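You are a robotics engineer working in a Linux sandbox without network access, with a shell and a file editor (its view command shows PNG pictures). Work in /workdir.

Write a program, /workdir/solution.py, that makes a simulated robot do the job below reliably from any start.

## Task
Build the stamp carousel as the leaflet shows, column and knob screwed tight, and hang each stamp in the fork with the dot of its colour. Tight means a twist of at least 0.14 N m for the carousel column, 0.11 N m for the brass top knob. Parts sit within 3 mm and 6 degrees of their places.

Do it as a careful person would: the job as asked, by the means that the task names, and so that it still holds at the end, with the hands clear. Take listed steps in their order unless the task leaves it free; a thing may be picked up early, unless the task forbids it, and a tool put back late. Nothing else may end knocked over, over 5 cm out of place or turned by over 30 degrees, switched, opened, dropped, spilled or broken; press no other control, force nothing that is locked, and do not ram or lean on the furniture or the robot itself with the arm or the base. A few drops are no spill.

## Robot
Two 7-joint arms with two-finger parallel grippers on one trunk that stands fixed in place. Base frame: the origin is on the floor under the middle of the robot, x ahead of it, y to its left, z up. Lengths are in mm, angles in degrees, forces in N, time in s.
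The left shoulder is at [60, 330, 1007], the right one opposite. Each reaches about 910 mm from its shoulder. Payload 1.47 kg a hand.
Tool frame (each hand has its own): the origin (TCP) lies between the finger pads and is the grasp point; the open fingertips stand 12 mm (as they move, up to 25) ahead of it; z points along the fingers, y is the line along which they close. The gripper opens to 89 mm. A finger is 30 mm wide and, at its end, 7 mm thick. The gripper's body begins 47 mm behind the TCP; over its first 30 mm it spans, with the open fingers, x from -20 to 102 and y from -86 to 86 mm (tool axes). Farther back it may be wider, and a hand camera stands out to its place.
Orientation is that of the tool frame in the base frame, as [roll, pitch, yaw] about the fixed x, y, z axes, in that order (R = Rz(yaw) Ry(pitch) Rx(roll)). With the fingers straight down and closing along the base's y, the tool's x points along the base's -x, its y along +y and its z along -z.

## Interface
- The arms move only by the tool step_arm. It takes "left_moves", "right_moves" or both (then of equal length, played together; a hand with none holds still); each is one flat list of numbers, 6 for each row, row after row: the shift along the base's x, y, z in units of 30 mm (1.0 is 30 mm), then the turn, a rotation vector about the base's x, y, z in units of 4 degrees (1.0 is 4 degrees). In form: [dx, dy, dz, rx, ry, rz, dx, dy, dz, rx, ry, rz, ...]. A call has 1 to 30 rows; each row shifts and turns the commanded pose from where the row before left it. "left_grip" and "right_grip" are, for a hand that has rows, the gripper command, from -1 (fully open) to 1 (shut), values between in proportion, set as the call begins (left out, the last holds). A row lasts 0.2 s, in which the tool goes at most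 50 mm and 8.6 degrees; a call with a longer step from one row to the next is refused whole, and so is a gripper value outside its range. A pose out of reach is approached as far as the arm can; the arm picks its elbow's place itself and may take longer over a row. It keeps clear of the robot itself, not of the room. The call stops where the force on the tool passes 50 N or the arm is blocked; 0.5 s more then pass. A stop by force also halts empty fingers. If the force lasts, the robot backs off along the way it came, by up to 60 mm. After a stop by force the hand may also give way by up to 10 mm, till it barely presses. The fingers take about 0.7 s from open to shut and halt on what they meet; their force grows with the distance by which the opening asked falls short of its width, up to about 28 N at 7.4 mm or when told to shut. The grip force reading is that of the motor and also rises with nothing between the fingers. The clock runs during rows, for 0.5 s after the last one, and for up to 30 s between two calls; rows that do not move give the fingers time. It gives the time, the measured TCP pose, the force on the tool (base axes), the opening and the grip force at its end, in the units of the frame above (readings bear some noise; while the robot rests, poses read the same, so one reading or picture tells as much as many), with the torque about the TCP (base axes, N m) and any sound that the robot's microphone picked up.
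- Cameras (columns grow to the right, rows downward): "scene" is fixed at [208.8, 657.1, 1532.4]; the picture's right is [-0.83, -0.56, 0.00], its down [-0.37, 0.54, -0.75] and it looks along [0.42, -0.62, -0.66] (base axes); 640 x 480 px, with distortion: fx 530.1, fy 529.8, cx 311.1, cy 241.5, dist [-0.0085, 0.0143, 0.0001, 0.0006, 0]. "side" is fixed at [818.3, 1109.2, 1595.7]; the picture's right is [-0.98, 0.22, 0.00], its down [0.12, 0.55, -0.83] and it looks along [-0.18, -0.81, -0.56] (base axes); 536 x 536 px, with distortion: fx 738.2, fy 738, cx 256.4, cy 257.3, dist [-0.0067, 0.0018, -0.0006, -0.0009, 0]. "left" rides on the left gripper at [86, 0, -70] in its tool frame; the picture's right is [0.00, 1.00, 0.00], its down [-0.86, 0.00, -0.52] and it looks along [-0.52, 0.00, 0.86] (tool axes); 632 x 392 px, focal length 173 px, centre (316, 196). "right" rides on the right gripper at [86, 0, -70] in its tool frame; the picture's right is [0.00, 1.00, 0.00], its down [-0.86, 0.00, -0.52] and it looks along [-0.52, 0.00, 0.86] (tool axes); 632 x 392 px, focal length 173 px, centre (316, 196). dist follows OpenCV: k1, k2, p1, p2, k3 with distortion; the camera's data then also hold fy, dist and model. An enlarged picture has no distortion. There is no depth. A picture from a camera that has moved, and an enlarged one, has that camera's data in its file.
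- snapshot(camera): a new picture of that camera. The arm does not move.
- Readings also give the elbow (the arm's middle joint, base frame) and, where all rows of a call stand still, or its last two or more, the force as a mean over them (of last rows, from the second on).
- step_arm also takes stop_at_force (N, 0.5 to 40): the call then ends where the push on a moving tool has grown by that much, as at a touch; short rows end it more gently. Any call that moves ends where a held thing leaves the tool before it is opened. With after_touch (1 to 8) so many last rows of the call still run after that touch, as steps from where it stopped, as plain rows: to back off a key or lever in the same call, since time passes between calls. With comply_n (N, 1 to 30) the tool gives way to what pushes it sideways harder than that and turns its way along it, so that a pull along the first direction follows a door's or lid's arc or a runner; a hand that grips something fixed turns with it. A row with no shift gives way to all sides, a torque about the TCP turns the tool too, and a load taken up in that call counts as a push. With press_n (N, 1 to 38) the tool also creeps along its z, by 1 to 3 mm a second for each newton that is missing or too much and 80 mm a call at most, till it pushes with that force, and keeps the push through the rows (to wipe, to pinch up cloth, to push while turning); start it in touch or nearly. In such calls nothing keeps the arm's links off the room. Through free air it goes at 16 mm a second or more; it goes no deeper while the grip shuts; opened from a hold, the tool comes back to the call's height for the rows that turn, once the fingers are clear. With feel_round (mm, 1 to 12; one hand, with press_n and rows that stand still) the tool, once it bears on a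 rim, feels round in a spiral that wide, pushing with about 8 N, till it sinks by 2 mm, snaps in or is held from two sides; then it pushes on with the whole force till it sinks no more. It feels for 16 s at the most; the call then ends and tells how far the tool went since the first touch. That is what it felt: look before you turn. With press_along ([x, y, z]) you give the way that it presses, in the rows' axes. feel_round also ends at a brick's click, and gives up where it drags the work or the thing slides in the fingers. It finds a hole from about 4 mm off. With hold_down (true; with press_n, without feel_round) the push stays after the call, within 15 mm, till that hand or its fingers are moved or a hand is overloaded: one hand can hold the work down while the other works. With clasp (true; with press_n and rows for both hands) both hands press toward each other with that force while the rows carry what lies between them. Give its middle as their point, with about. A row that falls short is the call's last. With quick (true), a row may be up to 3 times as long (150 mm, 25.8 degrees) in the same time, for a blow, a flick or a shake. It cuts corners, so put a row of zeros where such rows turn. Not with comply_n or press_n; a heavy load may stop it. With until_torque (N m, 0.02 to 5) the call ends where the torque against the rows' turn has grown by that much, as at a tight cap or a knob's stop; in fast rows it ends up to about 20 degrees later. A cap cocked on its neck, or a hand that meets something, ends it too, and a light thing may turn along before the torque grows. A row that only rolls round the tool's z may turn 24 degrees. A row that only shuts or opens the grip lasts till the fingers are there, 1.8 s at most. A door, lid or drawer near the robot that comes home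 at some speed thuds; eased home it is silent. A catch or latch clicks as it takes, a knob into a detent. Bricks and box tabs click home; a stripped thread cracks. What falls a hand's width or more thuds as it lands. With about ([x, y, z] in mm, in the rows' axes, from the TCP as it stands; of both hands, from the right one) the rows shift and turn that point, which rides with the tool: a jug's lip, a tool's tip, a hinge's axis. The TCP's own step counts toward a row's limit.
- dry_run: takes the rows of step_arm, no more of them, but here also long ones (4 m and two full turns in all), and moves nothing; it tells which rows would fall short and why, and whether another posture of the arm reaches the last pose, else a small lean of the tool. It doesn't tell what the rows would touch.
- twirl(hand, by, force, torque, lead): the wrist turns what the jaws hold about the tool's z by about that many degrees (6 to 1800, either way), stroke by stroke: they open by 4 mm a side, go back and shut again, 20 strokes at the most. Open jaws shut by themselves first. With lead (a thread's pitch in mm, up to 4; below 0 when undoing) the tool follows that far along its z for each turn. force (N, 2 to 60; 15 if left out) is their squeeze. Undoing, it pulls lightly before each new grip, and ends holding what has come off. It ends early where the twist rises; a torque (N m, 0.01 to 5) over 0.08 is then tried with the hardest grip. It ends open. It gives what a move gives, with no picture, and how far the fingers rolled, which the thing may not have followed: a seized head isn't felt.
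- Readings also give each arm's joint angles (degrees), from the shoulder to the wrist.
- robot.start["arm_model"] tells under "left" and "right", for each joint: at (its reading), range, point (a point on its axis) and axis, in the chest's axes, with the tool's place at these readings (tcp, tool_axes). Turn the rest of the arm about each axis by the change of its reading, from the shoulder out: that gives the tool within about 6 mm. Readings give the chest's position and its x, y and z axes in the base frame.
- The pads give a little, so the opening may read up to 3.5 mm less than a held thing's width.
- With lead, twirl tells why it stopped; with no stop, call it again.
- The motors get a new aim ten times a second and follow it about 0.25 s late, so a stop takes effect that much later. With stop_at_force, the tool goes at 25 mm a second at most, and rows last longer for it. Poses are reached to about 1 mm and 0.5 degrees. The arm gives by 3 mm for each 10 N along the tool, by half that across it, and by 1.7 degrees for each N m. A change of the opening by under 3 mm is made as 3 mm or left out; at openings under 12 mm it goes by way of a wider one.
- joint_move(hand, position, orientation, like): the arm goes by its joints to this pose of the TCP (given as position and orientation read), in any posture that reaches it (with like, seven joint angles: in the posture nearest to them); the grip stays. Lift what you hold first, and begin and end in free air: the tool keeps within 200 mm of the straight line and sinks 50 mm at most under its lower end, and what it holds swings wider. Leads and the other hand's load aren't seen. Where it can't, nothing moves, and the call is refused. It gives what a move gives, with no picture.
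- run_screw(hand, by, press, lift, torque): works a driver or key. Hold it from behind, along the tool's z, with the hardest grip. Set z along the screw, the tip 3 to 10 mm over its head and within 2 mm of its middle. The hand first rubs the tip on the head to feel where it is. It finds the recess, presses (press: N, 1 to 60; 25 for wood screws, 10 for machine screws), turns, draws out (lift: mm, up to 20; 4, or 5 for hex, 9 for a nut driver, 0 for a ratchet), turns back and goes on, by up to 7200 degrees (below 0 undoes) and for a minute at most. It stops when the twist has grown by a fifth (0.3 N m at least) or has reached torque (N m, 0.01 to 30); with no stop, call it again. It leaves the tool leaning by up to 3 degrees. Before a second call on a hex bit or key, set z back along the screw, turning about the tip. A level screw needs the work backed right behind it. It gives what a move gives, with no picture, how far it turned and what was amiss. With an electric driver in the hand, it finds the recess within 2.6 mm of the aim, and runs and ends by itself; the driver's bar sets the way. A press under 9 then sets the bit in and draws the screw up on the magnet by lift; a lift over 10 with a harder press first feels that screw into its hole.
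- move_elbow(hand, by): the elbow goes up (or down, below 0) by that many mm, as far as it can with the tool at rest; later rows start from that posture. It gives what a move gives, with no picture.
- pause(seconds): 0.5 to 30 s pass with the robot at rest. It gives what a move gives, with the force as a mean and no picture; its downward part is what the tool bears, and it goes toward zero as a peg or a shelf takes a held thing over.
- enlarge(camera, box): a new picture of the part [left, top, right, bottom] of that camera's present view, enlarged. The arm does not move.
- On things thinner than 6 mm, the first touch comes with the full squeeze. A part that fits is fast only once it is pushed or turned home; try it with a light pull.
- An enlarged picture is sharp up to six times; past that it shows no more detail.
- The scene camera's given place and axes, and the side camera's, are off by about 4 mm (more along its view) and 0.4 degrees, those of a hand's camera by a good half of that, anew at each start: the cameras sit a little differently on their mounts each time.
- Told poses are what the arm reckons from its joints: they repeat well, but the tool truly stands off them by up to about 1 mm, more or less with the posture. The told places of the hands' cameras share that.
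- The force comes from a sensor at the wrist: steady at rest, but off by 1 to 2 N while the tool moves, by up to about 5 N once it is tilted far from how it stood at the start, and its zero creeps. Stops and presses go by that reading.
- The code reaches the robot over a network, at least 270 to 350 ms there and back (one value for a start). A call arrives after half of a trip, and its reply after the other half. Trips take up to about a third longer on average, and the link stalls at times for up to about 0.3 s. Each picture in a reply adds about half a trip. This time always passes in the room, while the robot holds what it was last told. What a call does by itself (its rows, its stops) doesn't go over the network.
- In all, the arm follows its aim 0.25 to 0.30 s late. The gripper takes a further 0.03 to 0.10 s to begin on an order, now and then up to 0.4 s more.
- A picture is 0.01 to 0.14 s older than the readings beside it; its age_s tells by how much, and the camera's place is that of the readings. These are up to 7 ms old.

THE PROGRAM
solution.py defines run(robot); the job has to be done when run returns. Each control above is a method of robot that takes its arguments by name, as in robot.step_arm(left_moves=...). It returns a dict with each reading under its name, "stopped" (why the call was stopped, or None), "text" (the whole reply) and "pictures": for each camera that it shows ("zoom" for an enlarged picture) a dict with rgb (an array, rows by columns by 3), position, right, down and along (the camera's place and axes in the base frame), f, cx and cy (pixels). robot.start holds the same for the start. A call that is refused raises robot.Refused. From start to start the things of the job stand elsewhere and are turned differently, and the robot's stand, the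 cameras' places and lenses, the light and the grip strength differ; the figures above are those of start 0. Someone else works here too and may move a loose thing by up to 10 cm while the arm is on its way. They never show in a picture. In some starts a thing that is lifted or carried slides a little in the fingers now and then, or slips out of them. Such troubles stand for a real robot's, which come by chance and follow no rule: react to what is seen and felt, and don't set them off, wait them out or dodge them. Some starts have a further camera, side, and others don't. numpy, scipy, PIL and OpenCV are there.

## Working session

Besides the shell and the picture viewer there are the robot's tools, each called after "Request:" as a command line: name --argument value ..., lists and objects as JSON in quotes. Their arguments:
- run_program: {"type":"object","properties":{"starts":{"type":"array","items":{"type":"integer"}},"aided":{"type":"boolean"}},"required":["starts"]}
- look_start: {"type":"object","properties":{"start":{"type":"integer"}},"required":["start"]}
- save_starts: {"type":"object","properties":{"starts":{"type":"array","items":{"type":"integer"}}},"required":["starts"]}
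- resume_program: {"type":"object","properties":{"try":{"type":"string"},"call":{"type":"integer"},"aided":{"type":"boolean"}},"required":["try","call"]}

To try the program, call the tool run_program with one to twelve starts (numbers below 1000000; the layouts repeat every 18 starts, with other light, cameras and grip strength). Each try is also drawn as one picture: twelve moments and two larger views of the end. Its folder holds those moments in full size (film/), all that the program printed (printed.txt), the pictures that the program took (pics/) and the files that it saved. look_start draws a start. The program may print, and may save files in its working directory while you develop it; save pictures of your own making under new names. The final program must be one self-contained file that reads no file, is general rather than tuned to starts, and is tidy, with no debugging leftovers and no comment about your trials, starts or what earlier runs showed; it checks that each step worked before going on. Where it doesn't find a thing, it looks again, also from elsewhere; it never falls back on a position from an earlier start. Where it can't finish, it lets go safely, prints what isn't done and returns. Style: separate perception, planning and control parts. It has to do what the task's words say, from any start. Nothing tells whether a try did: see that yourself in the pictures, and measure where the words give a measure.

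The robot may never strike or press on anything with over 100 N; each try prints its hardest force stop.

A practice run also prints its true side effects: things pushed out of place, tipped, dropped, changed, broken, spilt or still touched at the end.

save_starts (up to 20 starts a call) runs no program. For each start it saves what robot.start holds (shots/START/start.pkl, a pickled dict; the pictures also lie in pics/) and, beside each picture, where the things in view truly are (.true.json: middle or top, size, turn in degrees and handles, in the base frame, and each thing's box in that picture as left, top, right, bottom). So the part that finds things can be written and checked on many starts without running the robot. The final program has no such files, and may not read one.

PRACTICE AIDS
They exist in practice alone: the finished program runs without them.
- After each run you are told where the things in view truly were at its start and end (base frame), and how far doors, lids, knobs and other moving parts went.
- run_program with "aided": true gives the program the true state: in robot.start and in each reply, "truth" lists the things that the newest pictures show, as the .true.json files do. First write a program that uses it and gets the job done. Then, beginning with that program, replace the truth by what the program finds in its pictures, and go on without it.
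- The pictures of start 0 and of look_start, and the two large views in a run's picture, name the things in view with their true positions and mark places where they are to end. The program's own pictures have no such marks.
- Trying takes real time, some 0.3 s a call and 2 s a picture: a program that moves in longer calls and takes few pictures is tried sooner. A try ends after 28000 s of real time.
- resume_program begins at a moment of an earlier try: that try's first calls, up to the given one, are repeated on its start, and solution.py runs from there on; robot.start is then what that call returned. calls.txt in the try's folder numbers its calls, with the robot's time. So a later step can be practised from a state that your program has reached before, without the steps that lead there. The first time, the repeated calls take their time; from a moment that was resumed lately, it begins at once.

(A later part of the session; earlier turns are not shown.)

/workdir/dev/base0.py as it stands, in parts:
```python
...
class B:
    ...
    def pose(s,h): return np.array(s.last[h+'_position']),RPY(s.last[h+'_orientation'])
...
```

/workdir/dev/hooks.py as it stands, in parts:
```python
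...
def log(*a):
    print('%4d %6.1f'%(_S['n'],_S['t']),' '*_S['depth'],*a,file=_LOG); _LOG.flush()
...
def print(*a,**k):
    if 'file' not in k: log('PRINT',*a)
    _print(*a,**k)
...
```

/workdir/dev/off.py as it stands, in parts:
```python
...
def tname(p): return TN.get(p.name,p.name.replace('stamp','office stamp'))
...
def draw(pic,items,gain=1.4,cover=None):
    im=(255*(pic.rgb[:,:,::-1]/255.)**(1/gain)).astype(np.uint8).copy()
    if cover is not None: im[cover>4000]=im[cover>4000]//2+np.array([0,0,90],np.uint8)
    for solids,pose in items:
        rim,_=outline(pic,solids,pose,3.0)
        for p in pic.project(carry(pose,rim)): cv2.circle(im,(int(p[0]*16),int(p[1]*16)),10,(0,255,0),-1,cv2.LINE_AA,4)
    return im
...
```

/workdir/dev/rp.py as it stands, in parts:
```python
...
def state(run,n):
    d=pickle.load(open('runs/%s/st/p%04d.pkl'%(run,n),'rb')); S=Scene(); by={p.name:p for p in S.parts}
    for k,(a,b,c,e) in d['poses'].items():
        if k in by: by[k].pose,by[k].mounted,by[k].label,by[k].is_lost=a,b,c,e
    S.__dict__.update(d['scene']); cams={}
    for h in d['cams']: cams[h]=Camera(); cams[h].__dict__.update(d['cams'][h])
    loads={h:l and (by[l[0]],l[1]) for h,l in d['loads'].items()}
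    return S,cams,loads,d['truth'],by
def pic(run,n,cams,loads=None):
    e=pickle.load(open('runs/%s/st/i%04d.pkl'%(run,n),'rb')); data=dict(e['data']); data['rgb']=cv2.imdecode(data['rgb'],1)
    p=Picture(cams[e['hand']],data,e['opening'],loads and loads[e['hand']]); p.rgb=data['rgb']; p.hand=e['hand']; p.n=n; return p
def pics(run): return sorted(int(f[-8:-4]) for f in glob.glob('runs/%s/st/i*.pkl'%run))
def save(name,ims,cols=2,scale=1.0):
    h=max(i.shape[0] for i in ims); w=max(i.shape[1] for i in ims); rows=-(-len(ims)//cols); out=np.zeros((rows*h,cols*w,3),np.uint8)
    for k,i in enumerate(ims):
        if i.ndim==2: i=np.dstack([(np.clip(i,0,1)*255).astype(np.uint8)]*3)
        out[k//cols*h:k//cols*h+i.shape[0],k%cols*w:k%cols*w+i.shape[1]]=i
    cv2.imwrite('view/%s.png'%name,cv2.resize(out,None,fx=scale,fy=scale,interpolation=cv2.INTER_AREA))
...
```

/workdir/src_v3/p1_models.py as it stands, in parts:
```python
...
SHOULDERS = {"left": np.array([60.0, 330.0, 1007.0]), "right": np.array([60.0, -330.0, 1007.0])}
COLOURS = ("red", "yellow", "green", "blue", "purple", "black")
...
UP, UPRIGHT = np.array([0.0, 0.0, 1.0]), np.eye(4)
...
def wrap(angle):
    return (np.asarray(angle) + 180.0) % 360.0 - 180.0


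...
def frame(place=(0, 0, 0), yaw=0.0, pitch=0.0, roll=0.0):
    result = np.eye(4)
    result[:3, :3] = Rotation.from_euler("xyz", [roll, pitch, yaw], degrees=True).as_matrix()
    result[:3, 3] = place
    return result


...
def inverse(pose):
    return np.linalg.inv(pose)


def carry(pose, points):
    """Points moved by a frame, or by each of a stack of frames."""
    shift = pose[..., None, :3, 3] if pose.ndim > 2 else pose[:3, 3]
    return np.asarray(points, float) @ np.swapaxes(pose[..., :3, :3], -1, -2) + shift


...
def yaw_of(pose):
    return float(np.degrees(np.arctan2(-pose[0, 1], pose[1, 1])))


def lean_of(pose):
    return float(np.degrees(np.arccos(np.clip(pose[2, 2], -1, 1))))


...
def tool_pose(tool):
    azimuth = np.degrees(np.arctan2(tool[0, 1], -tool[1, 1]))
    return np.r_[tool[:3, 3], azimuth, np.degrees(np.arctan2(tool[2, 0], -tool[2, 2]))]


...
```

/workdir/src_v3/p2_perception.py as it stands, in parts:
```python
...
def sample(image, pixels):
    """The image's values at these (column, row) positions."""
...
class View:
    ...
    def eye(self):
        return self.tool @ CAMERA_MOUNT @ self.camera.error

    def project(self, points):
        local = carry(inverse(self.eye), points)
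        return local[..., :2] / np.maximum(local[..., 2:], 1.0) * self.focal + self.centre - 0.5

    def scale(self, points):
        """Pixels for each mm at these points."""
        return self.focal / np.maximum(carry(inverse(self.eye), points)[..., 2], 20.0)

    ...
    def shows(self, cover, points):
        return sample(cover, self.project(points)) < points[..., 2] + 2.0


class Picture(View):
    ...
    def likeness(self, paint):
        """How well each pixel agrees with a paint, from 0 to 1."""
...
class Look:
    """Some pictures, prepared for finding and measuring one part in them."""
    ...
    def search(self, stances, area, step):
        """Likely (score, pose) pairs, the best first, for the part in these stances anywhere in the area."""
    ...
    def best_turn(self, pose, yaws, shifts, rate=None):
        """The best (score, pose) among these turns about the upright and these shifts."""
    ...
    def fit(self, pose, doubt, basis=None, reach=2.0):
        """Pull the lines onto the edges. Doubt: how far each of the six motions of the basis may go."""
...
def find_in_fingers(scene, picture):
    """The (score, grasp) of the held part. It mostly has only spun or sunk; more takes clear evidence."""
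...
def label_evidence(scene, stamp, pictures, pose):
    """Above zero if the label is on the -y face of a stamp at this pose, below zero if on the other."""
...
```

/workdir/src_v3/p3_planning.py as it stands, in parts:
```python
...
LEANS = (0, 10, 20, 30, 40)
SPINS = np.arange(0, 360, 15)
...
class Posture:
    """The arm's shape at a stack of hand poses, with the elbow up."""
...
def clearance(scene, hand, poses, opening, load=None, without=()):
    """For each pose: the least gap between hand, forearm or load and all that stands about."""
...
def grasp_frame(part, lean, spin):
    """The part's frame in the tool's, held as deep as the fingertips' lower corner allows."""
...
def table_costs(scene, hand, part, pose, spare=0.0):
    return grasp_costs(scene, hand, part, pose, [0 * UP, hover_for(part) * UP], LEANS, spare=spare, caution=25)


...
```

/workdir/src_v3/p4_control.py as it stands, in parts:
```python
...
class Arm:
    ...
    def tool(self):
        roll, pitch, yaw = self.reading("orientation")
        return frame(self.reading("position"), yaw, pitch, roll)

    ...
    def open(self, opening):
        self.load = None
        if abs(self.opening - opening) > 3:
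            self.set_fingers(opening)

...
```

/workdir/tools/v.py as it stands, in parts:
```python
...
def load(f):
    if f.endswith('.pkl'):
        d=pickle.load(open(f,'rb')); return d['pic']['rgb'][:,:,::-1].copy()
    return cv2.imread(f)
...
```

```bash
cd /workdir; cat > dev/t20.py <<'E'
exec(open('/workdir/dev/rp.py').read())
# crops of the black stamp in every picture where it is big, with label side from truth
ims=[]
for s in (0,1,2,5,7,9):
    run='015_start%d'%s; k=0
    for n in pics(run):
        S,cams,loads,T,by=state(run,n)
        t=T.get('black office stamp')
        if not t or t['tilt']>3 or t['centre'][2]>840 or n<20: continue
        p=pic(run,n,cams,loads); pose=frame([*t['centre'][:2],800],t['yaw'])
        c=p.project(carry(pose,[(0,0,25)]))[0]; sc=p.scale(pose[:3,3])
        if sc<1.3 or not(40<c[0]<p.size[0]-40 and 40<c[1]<p.size[1]-40): continue
        st=by['black stamp']; ev=label_evidence(S,st,[p],pose)
        h=int(45*sc); im=draw(p,[]); im=cv2.getRectSubPix(im,(2*h,2*h),tuple(c)); im=cv2.resize(im,(200,200))
        cv2.putText(im,'%d/%d ev%.2f'%(s,n,ev),(2,14),0,0.5,(0,0,255),1); ims.append(im); k+=1
        if k>=5: break
save('black',ims,6)
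E
python3 dev/t20.py
```

```text
(no output)
```

View /workdir/view/black.png

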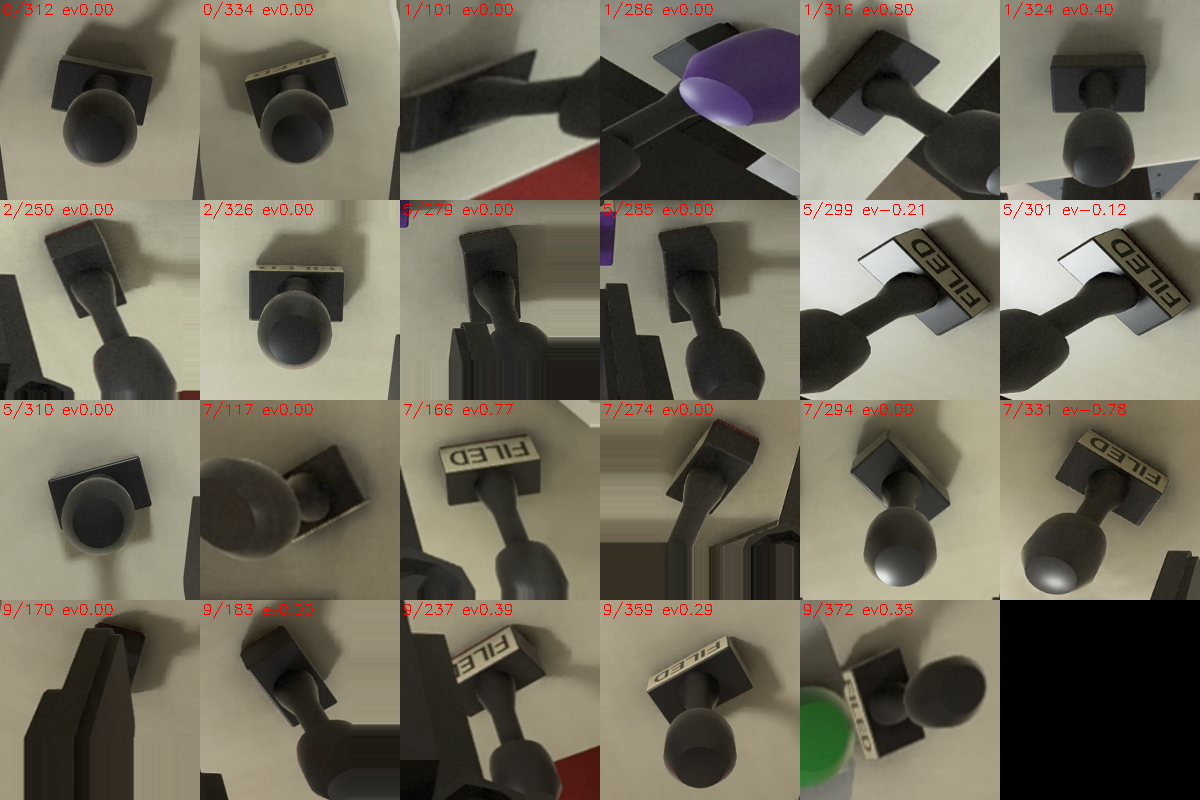

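```bash
cd /workdir; cat > dev/t21.py <<'E'
exec(open('/workdir/dev/rp.py').read())
R=[]
for s in range(12):
    run='015_start%d'%s
    for n in pics(run):
        if n<40: continue
        S,cams,loads,T,by=state(run,n); p=None
        for c in COLOURS:
            t=T.get(c+' office stamp'); st=by[c+' stamp']
            if not t or t['tilt']>3 or (t['centre'][2]>840 and not st.mounted) or st.pose is None or st.is_lost: continue
            pose=frame([*t['centre'][:2],t['centre'][2]-37],t['yaw'])
            if np.linalg.norm(pose[:3,3]-st.place)>4: continue
            if p is None: p=pic(run,n,cams,loads)
            px=p.project(carry(pose,[(0,0,10)]))[0]
            if not(20<px[0]<p.size[0]-20 and 20<px[1]<p.size[1]-20): continue
            look=Look(S,st,[p]); cover=look.covers[0]
            for side in (-1,1):
                face=carry(pose,[(x,10.3*side,z) for x in np.linspace(-15,15,31) for z in (8,10,12)])
                sight=p.eye[:3,3]-face.mean(0); facing=side*pose[:3,1]@sight/np.linalg.norm(sight)
                if facing<0.2 or p.shows(cover,face).mean()<0.99: continue
                P=look.fit(pose,(1,1,0,0,0,1)) if not st.mounted else pose
                face=carry(P,[(x,10.3*side,z) for x in np.linspace(-15,15,31) for z in (8,10,12)])
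                pix=p.project(face); L=sample(p.tints,pix)[:,2]; neck=np.median(sample(p.tints,p.project(carry(P,[(0,0,z) for z in range(22,40,2)])))[:,2])
                rows=L.reshape(31,3); tex=np.median((rows-np.polyval(np.polyfit(np.arange(31),rows,1),np.arange(31)[:,None])).std(0))
                R.append((s,n,c,side,facing,p.scale(pose[:3,3]),sample(p.likeness(c),pix).mean(),tex,L.mean()-p.camera.table_tint[2],L.mean()-neck,st.mounted))
pickle.dump(R,open('dev/lab.pkl','wb'))
E
time python3 dev/t21.py; python3 - <<'E'
import pickle,numpy as np
np.set_printoptions(precision=2,suppress=True,linewidth=200)
R=pickle.load(open('/workdir/dev/lab.pkl','rb'))
for grp in (['black'],['red','yellow','green','blue','purple']):
  for lo,hi in ((0,0.6),(0.6,1.0),(1.0,9)):
    for side in (-1,1):
        A=np.array([r[4:10] for r in R if r[2] in grp and r[3]==side and lo<=r[5]<hi and r[4]>0.3 and not r[10]])
        if len(A): print(grp[0],lo,side,len(A),'paint',np.percentile(A[:,2],[0,5,50,95,100]),'tex',np.percentile(A[:,3],[0,5,50,95,100]),'rel',np.percentile(A[:,5],[0,5,50,95,100]))
E
```

```text
black 0 -1 11 paint [0.   0.   0.02 1.   1.  ] tex [0.05 0.05 0.07 0.09 0.09] rel [0.62 0.75 1.21 1.36 1.4 ]
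black 0 1 1 paint [0.99 0.99 0.99 0.99 0.99] tex [0.17 0.17 0.17 0.17 0.17] rel [-0.19 -0.19 -0.19 -0.19 -0.19]
black 0.6 -1 13 paint [0. 0. 0. 1. 1.] tex [0.06 0.06 0.1  0.18 0.19] rel [0.56 0.57 1.16 1.52 1.56]
black 0.6 1 9 paint [1. 1. 1. 1. 1.] tex [0.01 0.01 0.04 0.08 0.08] rel [-0.32 -0.3  -0.04  0.4   0.62]
black 1.0 -1 14 paint [0.   0.   0.63 0.99 1.  ] tex [0.11 0.12 0.29 0.49 0.5 ] rel [0.5  0.51 0.86 1.37 1.39]
black 1.0 1 7 paint [1. 1. 1. 1. 1.] tex [0.02 0.02 0.02 0.06 0.07] rel [-0.38 -0.3   0.14  0.4   0.42]
red 0 -1 15 paint [0.   0.   0.   0.3  0.81] tex [0.02 0.03 0.05 0.09 0.1 ] rel [-0.76 -0.63  0.1   0.59  0.65]
red 0 1 14 paint [0.71 0.81 1.   1.   1.  ] tex [0.01 0.02 0.04 0.06 0.06] rel [-0.45 -0.43 -0.34  0.09  0.58]
red 0.6 -1 45 paint [0.   0.   0.   0.01 0.02] tex [0.03 0.04 0.07 0.13 0.15] rel [-0.18 -0.12  0.32  0.75  0.84]
red 0.6 1 43 paint [0.26 0.61 0.97 1.   1.  ] tex [0.01 0.01 0.02 0.05 0.07] rel [-0.5  -0.46 -0.06  0.28  0.43]
red 1.0 -1 75 paint [0.   0.   0.   0.   0.02] tex [0.03 0.06 0.2  0.45 0.56] rel [-0.22 -0.04  0.34  0.7   0.95]
red 1.0 1 55 paint [0.33 0.59 1.   1.   1.  ] tex [0.01 0.01 0.03 0.06 0.07] rel [-0.33 -0.31 -0.05  0.27  0.43]
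real	0m39.242s
user	0m37.292s
sys	0m1.399s
```

```bash
cd /workdir; cat > dev/t22.py <<'E'
exec(open('/workdir/dev/rp.py').read())
run='015_start8'; print([n for n in pics(run) if 140<n<156]); ims=[]
S,cams,loads,T,by=state(run,153); k=S.knob
for n in (151,153):
    p=pic(run,n,cams); print(p.eye[:3,3],tool_pose(p.tool))
    for pose in (frame((787.6,258.4,800)),frame((790.5,257.8,826.6),0,180)):
        im=draw(p,[(k.solids,pose)]); c=p.project(np.array([[788,258,815.]]))[0]
        ims.append(cv2.resize(cv2.getRectSubPix(im,(100,100),tuple(c)),(400,400),interpolation=cv2.INTER_CUBIC))
    ims.append(cv2.resize(draw(p,[]),(400,248)))
save('k',ims,3)
print(S.leaflet.place,yaw_of(S.leaflet.pose))
k.pose=frame((787.6,258.4,800)); k.is_lost=False
for h in SHOULDERS: print(h,table_costs(S,h,k,k.pose).min(1))
for lean in LEANS:
    poses=np.array([tool_pose(k.pose@inverse(grasp_frame(k,lean,sp))) for sp in SPINS]); P=Posture('left',poses)
    print(lean,'span',P.span.round()[P.reachable],'spin',SPINS[P.reachable],'gap',clearance(S,'left',poses,50,without=[k]).round()[P.reachable])
E
python3 dev/t22.py
```

```text
[141, 151, 153]
[ 725.43  267.96 1144.68] [ 674.37  307.65 1054.03  -39.14   15.08]
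[ 723.19  282.52 1144.08] [ 675.32  239.57 1053.18   40.8    15.31]
[727.98  17.63 804.  ] 0.13479813914866615
left [inf inf inf inf inf]
right [inf inf inf inf inf]
0 span [] spin [] gap []
10 span [616. 618. 624. 632. 634. 626. 620. 616.] spin [  0  15  30  45 300 315 330 345] gap [-31. -38. -38. -39. -52. -54. -42. -22.]
20 span [576. 581. 592. 608. 627. 633. 613. 596. 584. 576.] spin [  0  15  30  45  60 285 300 315 330 345] gap [-24. -38. -40. -43. -41. -40. -41. -37. -35. -21.]
30 span [541. 551. 568. 590. 617. 624. 596. 573. 555. 543.] spin [  0  15  30  45  60 285 300 315 330 345] gap [-20. -33. -39. -44. -45. -30. -27. -26. -28. -20.]
40 span [529. 551. 577. 610. 619. 585. 557. 535.] spin [ 15  30  45  60 285 300 315 330] gap [-28. -41. -47. -51. -15. -12. -14. -16.]
```

View /workdir/view/k.png

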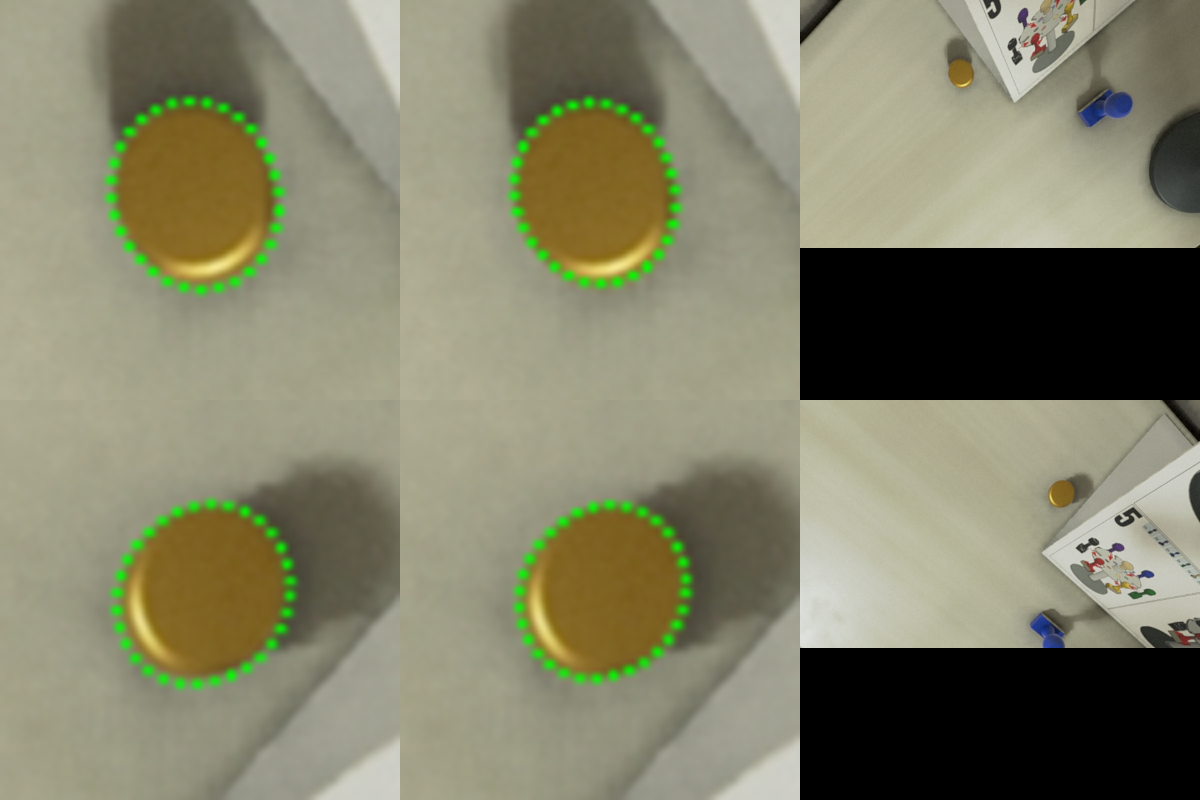

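```bash
cd /workdir; python3 - <<'E'
import re,glob,numpy as np
np.set_printoptions(precision=1,suppress=True,linewidth=200)
rows=[]
for s in range(12):
    L=open('runs/015_start%d/log.txt'%s).read().split('\n')
    for i,l in enumerate(L):
        if 'infingers' in l and 'stamp' in L[i+1]:
            a=re.search(r'infingers ([\d.]+) before ERR \[([^\]]*)\] yaw ([-\d.]+) tilt (\d+)',l); b=re.search(r'load (\w+) .*ERR \[([^\]]*)\] yaw ([-\d.]+) tilt (\d+)',L[i+1])
            if a and b and int(a[4])<30: rows.append((s,int(l.split()[0]),b[1],float(a[1]),np.array(a[2].split(),float),float(a[3]),np.array(b[2].split(),float),float(b[3]),int(a[4])))
w=lambda x:(x+90)%180-90
A=np.array([[w(r[5]),w(r[7])] for r in rows]); print(len(rows),'yaw before/after sd',A.std(0),np.percentile(np.abs(A),[50,90,97],axis=0).T)
print('pos before',np.mean([r[4] for r in rows],0),np.std([r[4] for r in rows],0),'after',np.mean([r[6] for r in rows],0),np.std([r[6] for r in rows],0))
for r in rows:
    if max(abs(w(r[5])),abs(w(r[7])))>2.5 or abs(r[4][2])>2.5 or r[8]>1 or abs(r[6][2])>3: print(*r)
E
cat >> dev/t22.py <<'E'
for op in (50,40):
  for lean in (40,50,60):
    poses=np.array([tool_pose(k.pose@inverse(grasp_frame(k,lean,sp))) for sp in SPINS]); P=Posture('left',poses)
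    print(op,lean,'span',P.span.round()[P.reachable],'spin',SPINS[P.reachable],'gap',clearance(S,'left',poses,op,without=[k]).round()[P.reachable])
E
python3 dev/t22.py | tail -6
```

```text
148 yaw before/after sd [1.7 1.3] [[0.5 1.7 4.6]
 [0.3 1.1 2.4]]
pos before [ 0.2 -0.  -0.6] [0.9 0.8 0.9] after [ 0.4  0.1 -1.5] [0.8 0.9 0.7]
0 298 purple 0.53 [ 1.5  0.4 -1. ] -0.9 [ 1.9  0.3 -0.5] -5.5 0
1 301 purple 0.6 [-0.9  0.8 -0.8] 1.3 [-0.9  0.4 -1.6] 2.2 2
1 304 purple 0.57 [-0.1  0.5 -1.6] 2.3 [ 0.8  0.6 -1.9] 3.4 2
2 278 blue 0.53 [-0.4  1.3 -1. ] -0.3 [-0.1  0.8 -1.3] -0.0 2
2 280 blue 0.47 [ 0.5 -0.1 -0.7] -0.7 [ 0.2 -0.7 -1.2] -1.2 2
3 180 red 0.61 [ 0.7 -0.8 -1.6] -7.9 [ 0.6 -0.3 -1.8] -0.5 0
3 285 blue 0.61 [ 0.5 -0.5  0. ] 2.7 [ 0.6  0.5 -1.7] 8.4 1
3 287 blue 0.6 [ 1.  -1.5 -2.1] 8.1 [ 1.1 -1.  -2.4] 9.3 1
4 227 green 0.66 [-0.9 -0.9 -2.6] -0.7 [-0.8 -0.7 -2.9] -0.4 0
5 258 blue 0.64 [-1.  -0.  -0.3] 1.7 [-0.3  0.4 -3.2] 0.9 0
5 261 blue 0.64 [-1.4  0.9 -2.7] 9.3 [-0.9  1.  -2.3] 0.2 0
5 287 purple 0.6 [-1.2  1.  -2.5] 0.2 [-0.6  1.1 -2.5] -0.3 0
6 217 red 0.53 [ 0.  -1.1 -2.5] -0.4 [ 0.3 -0.  -2.7] 0.1 0
9 185 red 0.71 [-1.   0.1  0.5] 3.4 [-0.8  0.2 -2.5] 1.0 0
9 264 blue 0.65 [ 0.2  0.5 -2.2] -7.5 [ 0.6 -0.1 -1.8] -1.3 0
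10 209 yellow 0.61 [1.6 0.8 4.5] -3.3 [ 1.6  1.5 -0.8] -0.3 1
11 329 purple 0.58 [-0.1  1.1 -0.8] 5.4 [-0.1  1.5 -1.2] 0.2 0
50 40 span [529. 551. 577. 610. 619. 585. 557. 535.] spin [ 15  30  45  60 285 300 315 330] gap [-28. -41. -47. -51. -15. -12. -14. -16.]
50 50 span [570. 607. 618. 578.] spin [ 45  60 285 300] gap [-48. -55.  -7. -12.]
50 60 span [607. 619.] spin [ 60 285] gap [-56. -11.]
40 40 span [529. 551. 577. 610. 619. 585. 557. 535.] spin [ 15  30  45  60 285 300 315 330] gap [-28. -37. -42. -48. -15. -12. -14. -16.]
40 50 span [570. 607. 618. 578.] spin [ 45  60 285 300] gap [-45. -52.  -6. -10.]
40 60 span [607. 619.] spin [ 60 285] gap [-52. -11.]
```

```bash
cd /workdir; cat > dev/t23.py <<'E'
exec(open('/workdir/dev/rp.py').read())
ims=[]
for s,n in ((0,298),(3,285),(1,304),(5,261)):
    run='015_start%d'%s; S,cams,loads,T,by=state(run,n); p=pic(run,n,cams,loads); part,g=p.load
    sc,g1=find_in_fingers(S,p); t=T[tname(part)]; before=p.tool@g
    ims+= [draw(p,[]),draw(p,[(part.solids,p.tool@g1)],cover=Look(S,part,[p]).covers[0])]
    look=Look(S,part,[p]); grip=carry(before,part.grip_height*UP); y0=float(wrap(t['yaw']-yaw_of(before)))
    print(s,n,'true spin %.1f'%y0,[ '%d:%.2f'%(sp,look.best_turn(before,(sp,),np.stack(np.meshgrid(0,0,np.arange(-4,2,.5)),-1).reshape(-1,3))[0]) for sp in range(-12,13,2)])
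save('k',ims,2)
E
python3 dev/t23.py
```

```text
0 298 true spin 0.9 ['-12:0.49', '-10:0.48', '-8:0.49', '-6:0.50', '-4:0.48', '-2:0.45', '0:0.46', '2:0.48', '4:0.48', '6:0.48', '8:0.52', '10:0.48', '12:0.44']
3 285 true spin -2.7 ['-12:0.55', '-10:0.56', '-8:0.56', '-6:0.57', '-4:0.58', '-2:0.62', '0:0.61', '2:0.60', '4:0.61', '6:0.64', '8:0.62', '10:0.61', '12:0.61']
1 304 true spin -2.3 ['-12:0.42', '-10:0.43', '-8:0.44', '-6:0.46', '-4:0.49', '-2:0.54', '0:0.53', '2:0.53', '4:0.51', '6:0.49', '8:0.47', '10:0.46', '12:0.44']
5 261 true spin -9.3 ['-12:0.62', '-10:0.65', '-8:0.65', '-6:0.63', '-4:0.61', '-2:0.58', '0:0.54', '2:0.52', '4:0.52', '6:0.49', '8:0.48', '10:0.46', '12:0.45']
```

View /workdir/view/k.png

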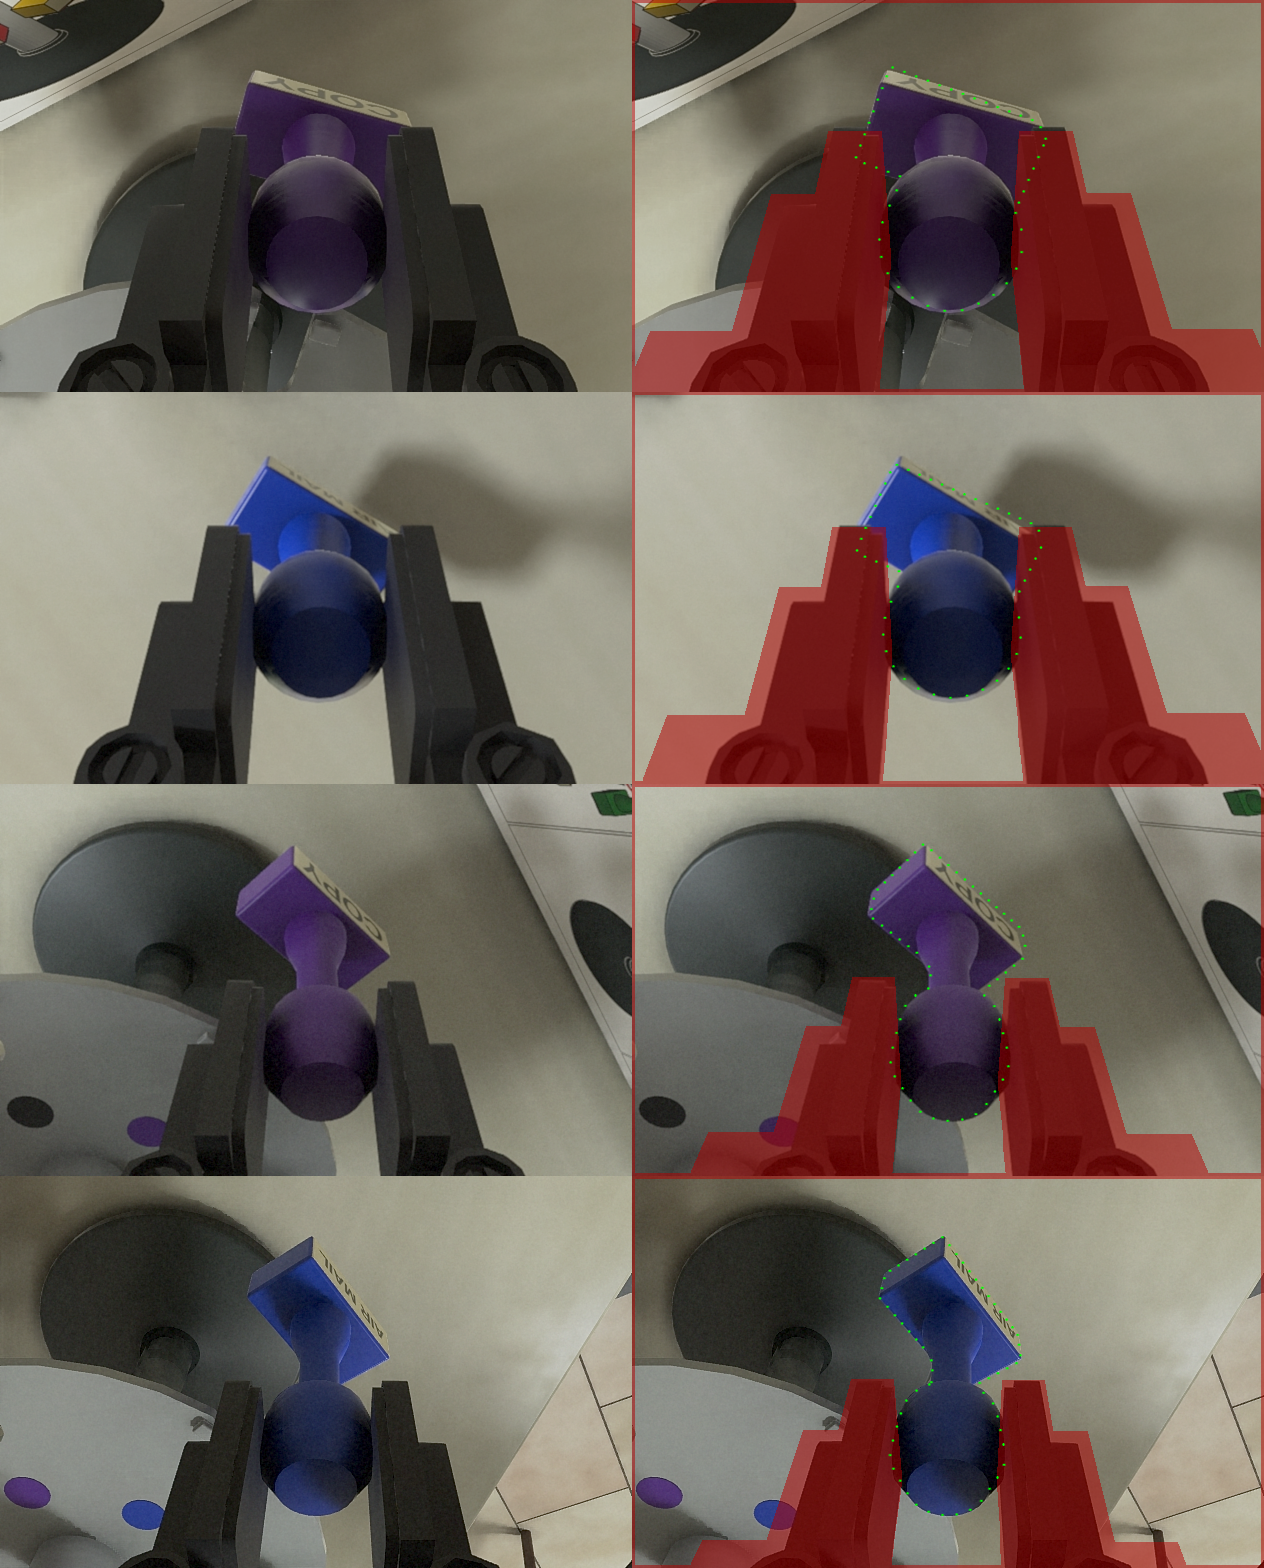

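```bash
cd /workdir; cat > dev/t24.py <<'E'
exec(open('/workdir/dev/rp.py').read())
def square_up(look,pose,span,base=2):
    along,out=np.meshgrid(np.linspace(-0.92,0.92,25),np.arange(-3,3.1,0.25))
    halves=np.array([19.8,10.3,19.8,10.3])
    rim=np.array([carry(frame(yaw=90*k),np.dstack([along*halves[k],halves[k-1]+out,17+0*out])) for k in range(4)])
    spins=np.arange(-span,span+0.1,0.5); sc=np.zeros(len(spins))
    for picture,cover in look:
        points=np.array([carry(pose@frame(yaw=s),rim) for s in spins])
        seen=picture.shows(cover,points); v=sample(picture.tints,picture.project(points))
        j=(v[:,:,base:]-v[:,:,:-base])*(seen[:,:,base:]&seen[:,:,:-base])[...,None]
        sc+=np.linalg.norm(j.mean(3),axis=-1).max(2)@halves
    return spins,sc
if __name__=='__main__':
  E=[]
  for s in range(12):
    run='015_start%d'%s
    for n in pics(run):
        S,cams,loads,T,by=state(run,n); L=[l for l in loads.values() if l]
        if not L or 'stamp' not in L[0][0].name: continue
        p=pic(run,n,cams,loads); part,g=p.load; before=p.tool@g; t=T[tname(part)]
        if lean_of(before)>30 or p.focal<300 or np.linalg.norm(p.project(carry(before,[(0,0,40)]))[0]-np.array(p.size)/2)>120: continue
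        y0=float(wrap(2*(t['yaw']-yaw_of(before)))/2); look=Look(S,part,[p]); r=[]
        for base in (2,3):
            sp,sc=square_up(look,before,20,base); k=sc.argmax(); far=np.abs(sp-sp[k])>4
            r+=[sp[k]-y0,sc[k],sc[far].max()/sc[k]]
        E.append((s,n,y0,*r))
  E=np.array(E); print(len(E),E[:,3].mean(),E[:,3].std(),E[:,6].std(),np.percentile(E[:,4],[0,5,50]),np.percentile(E[:,5],[50,95,100]))
  print(E[(np.abs(E[:,3])>1.5)|(E[:,5]>0.9)])
E
time python3 dev/t24.py
```

```text
148 0.026967997981651514 0.36479028089771315 0.3732130224274594 [12.07 20.47 31.58] [0.53 0.65 0.72]
[]
real	0m17.964s
user	0m17.443s
sys	0m0.982s
```

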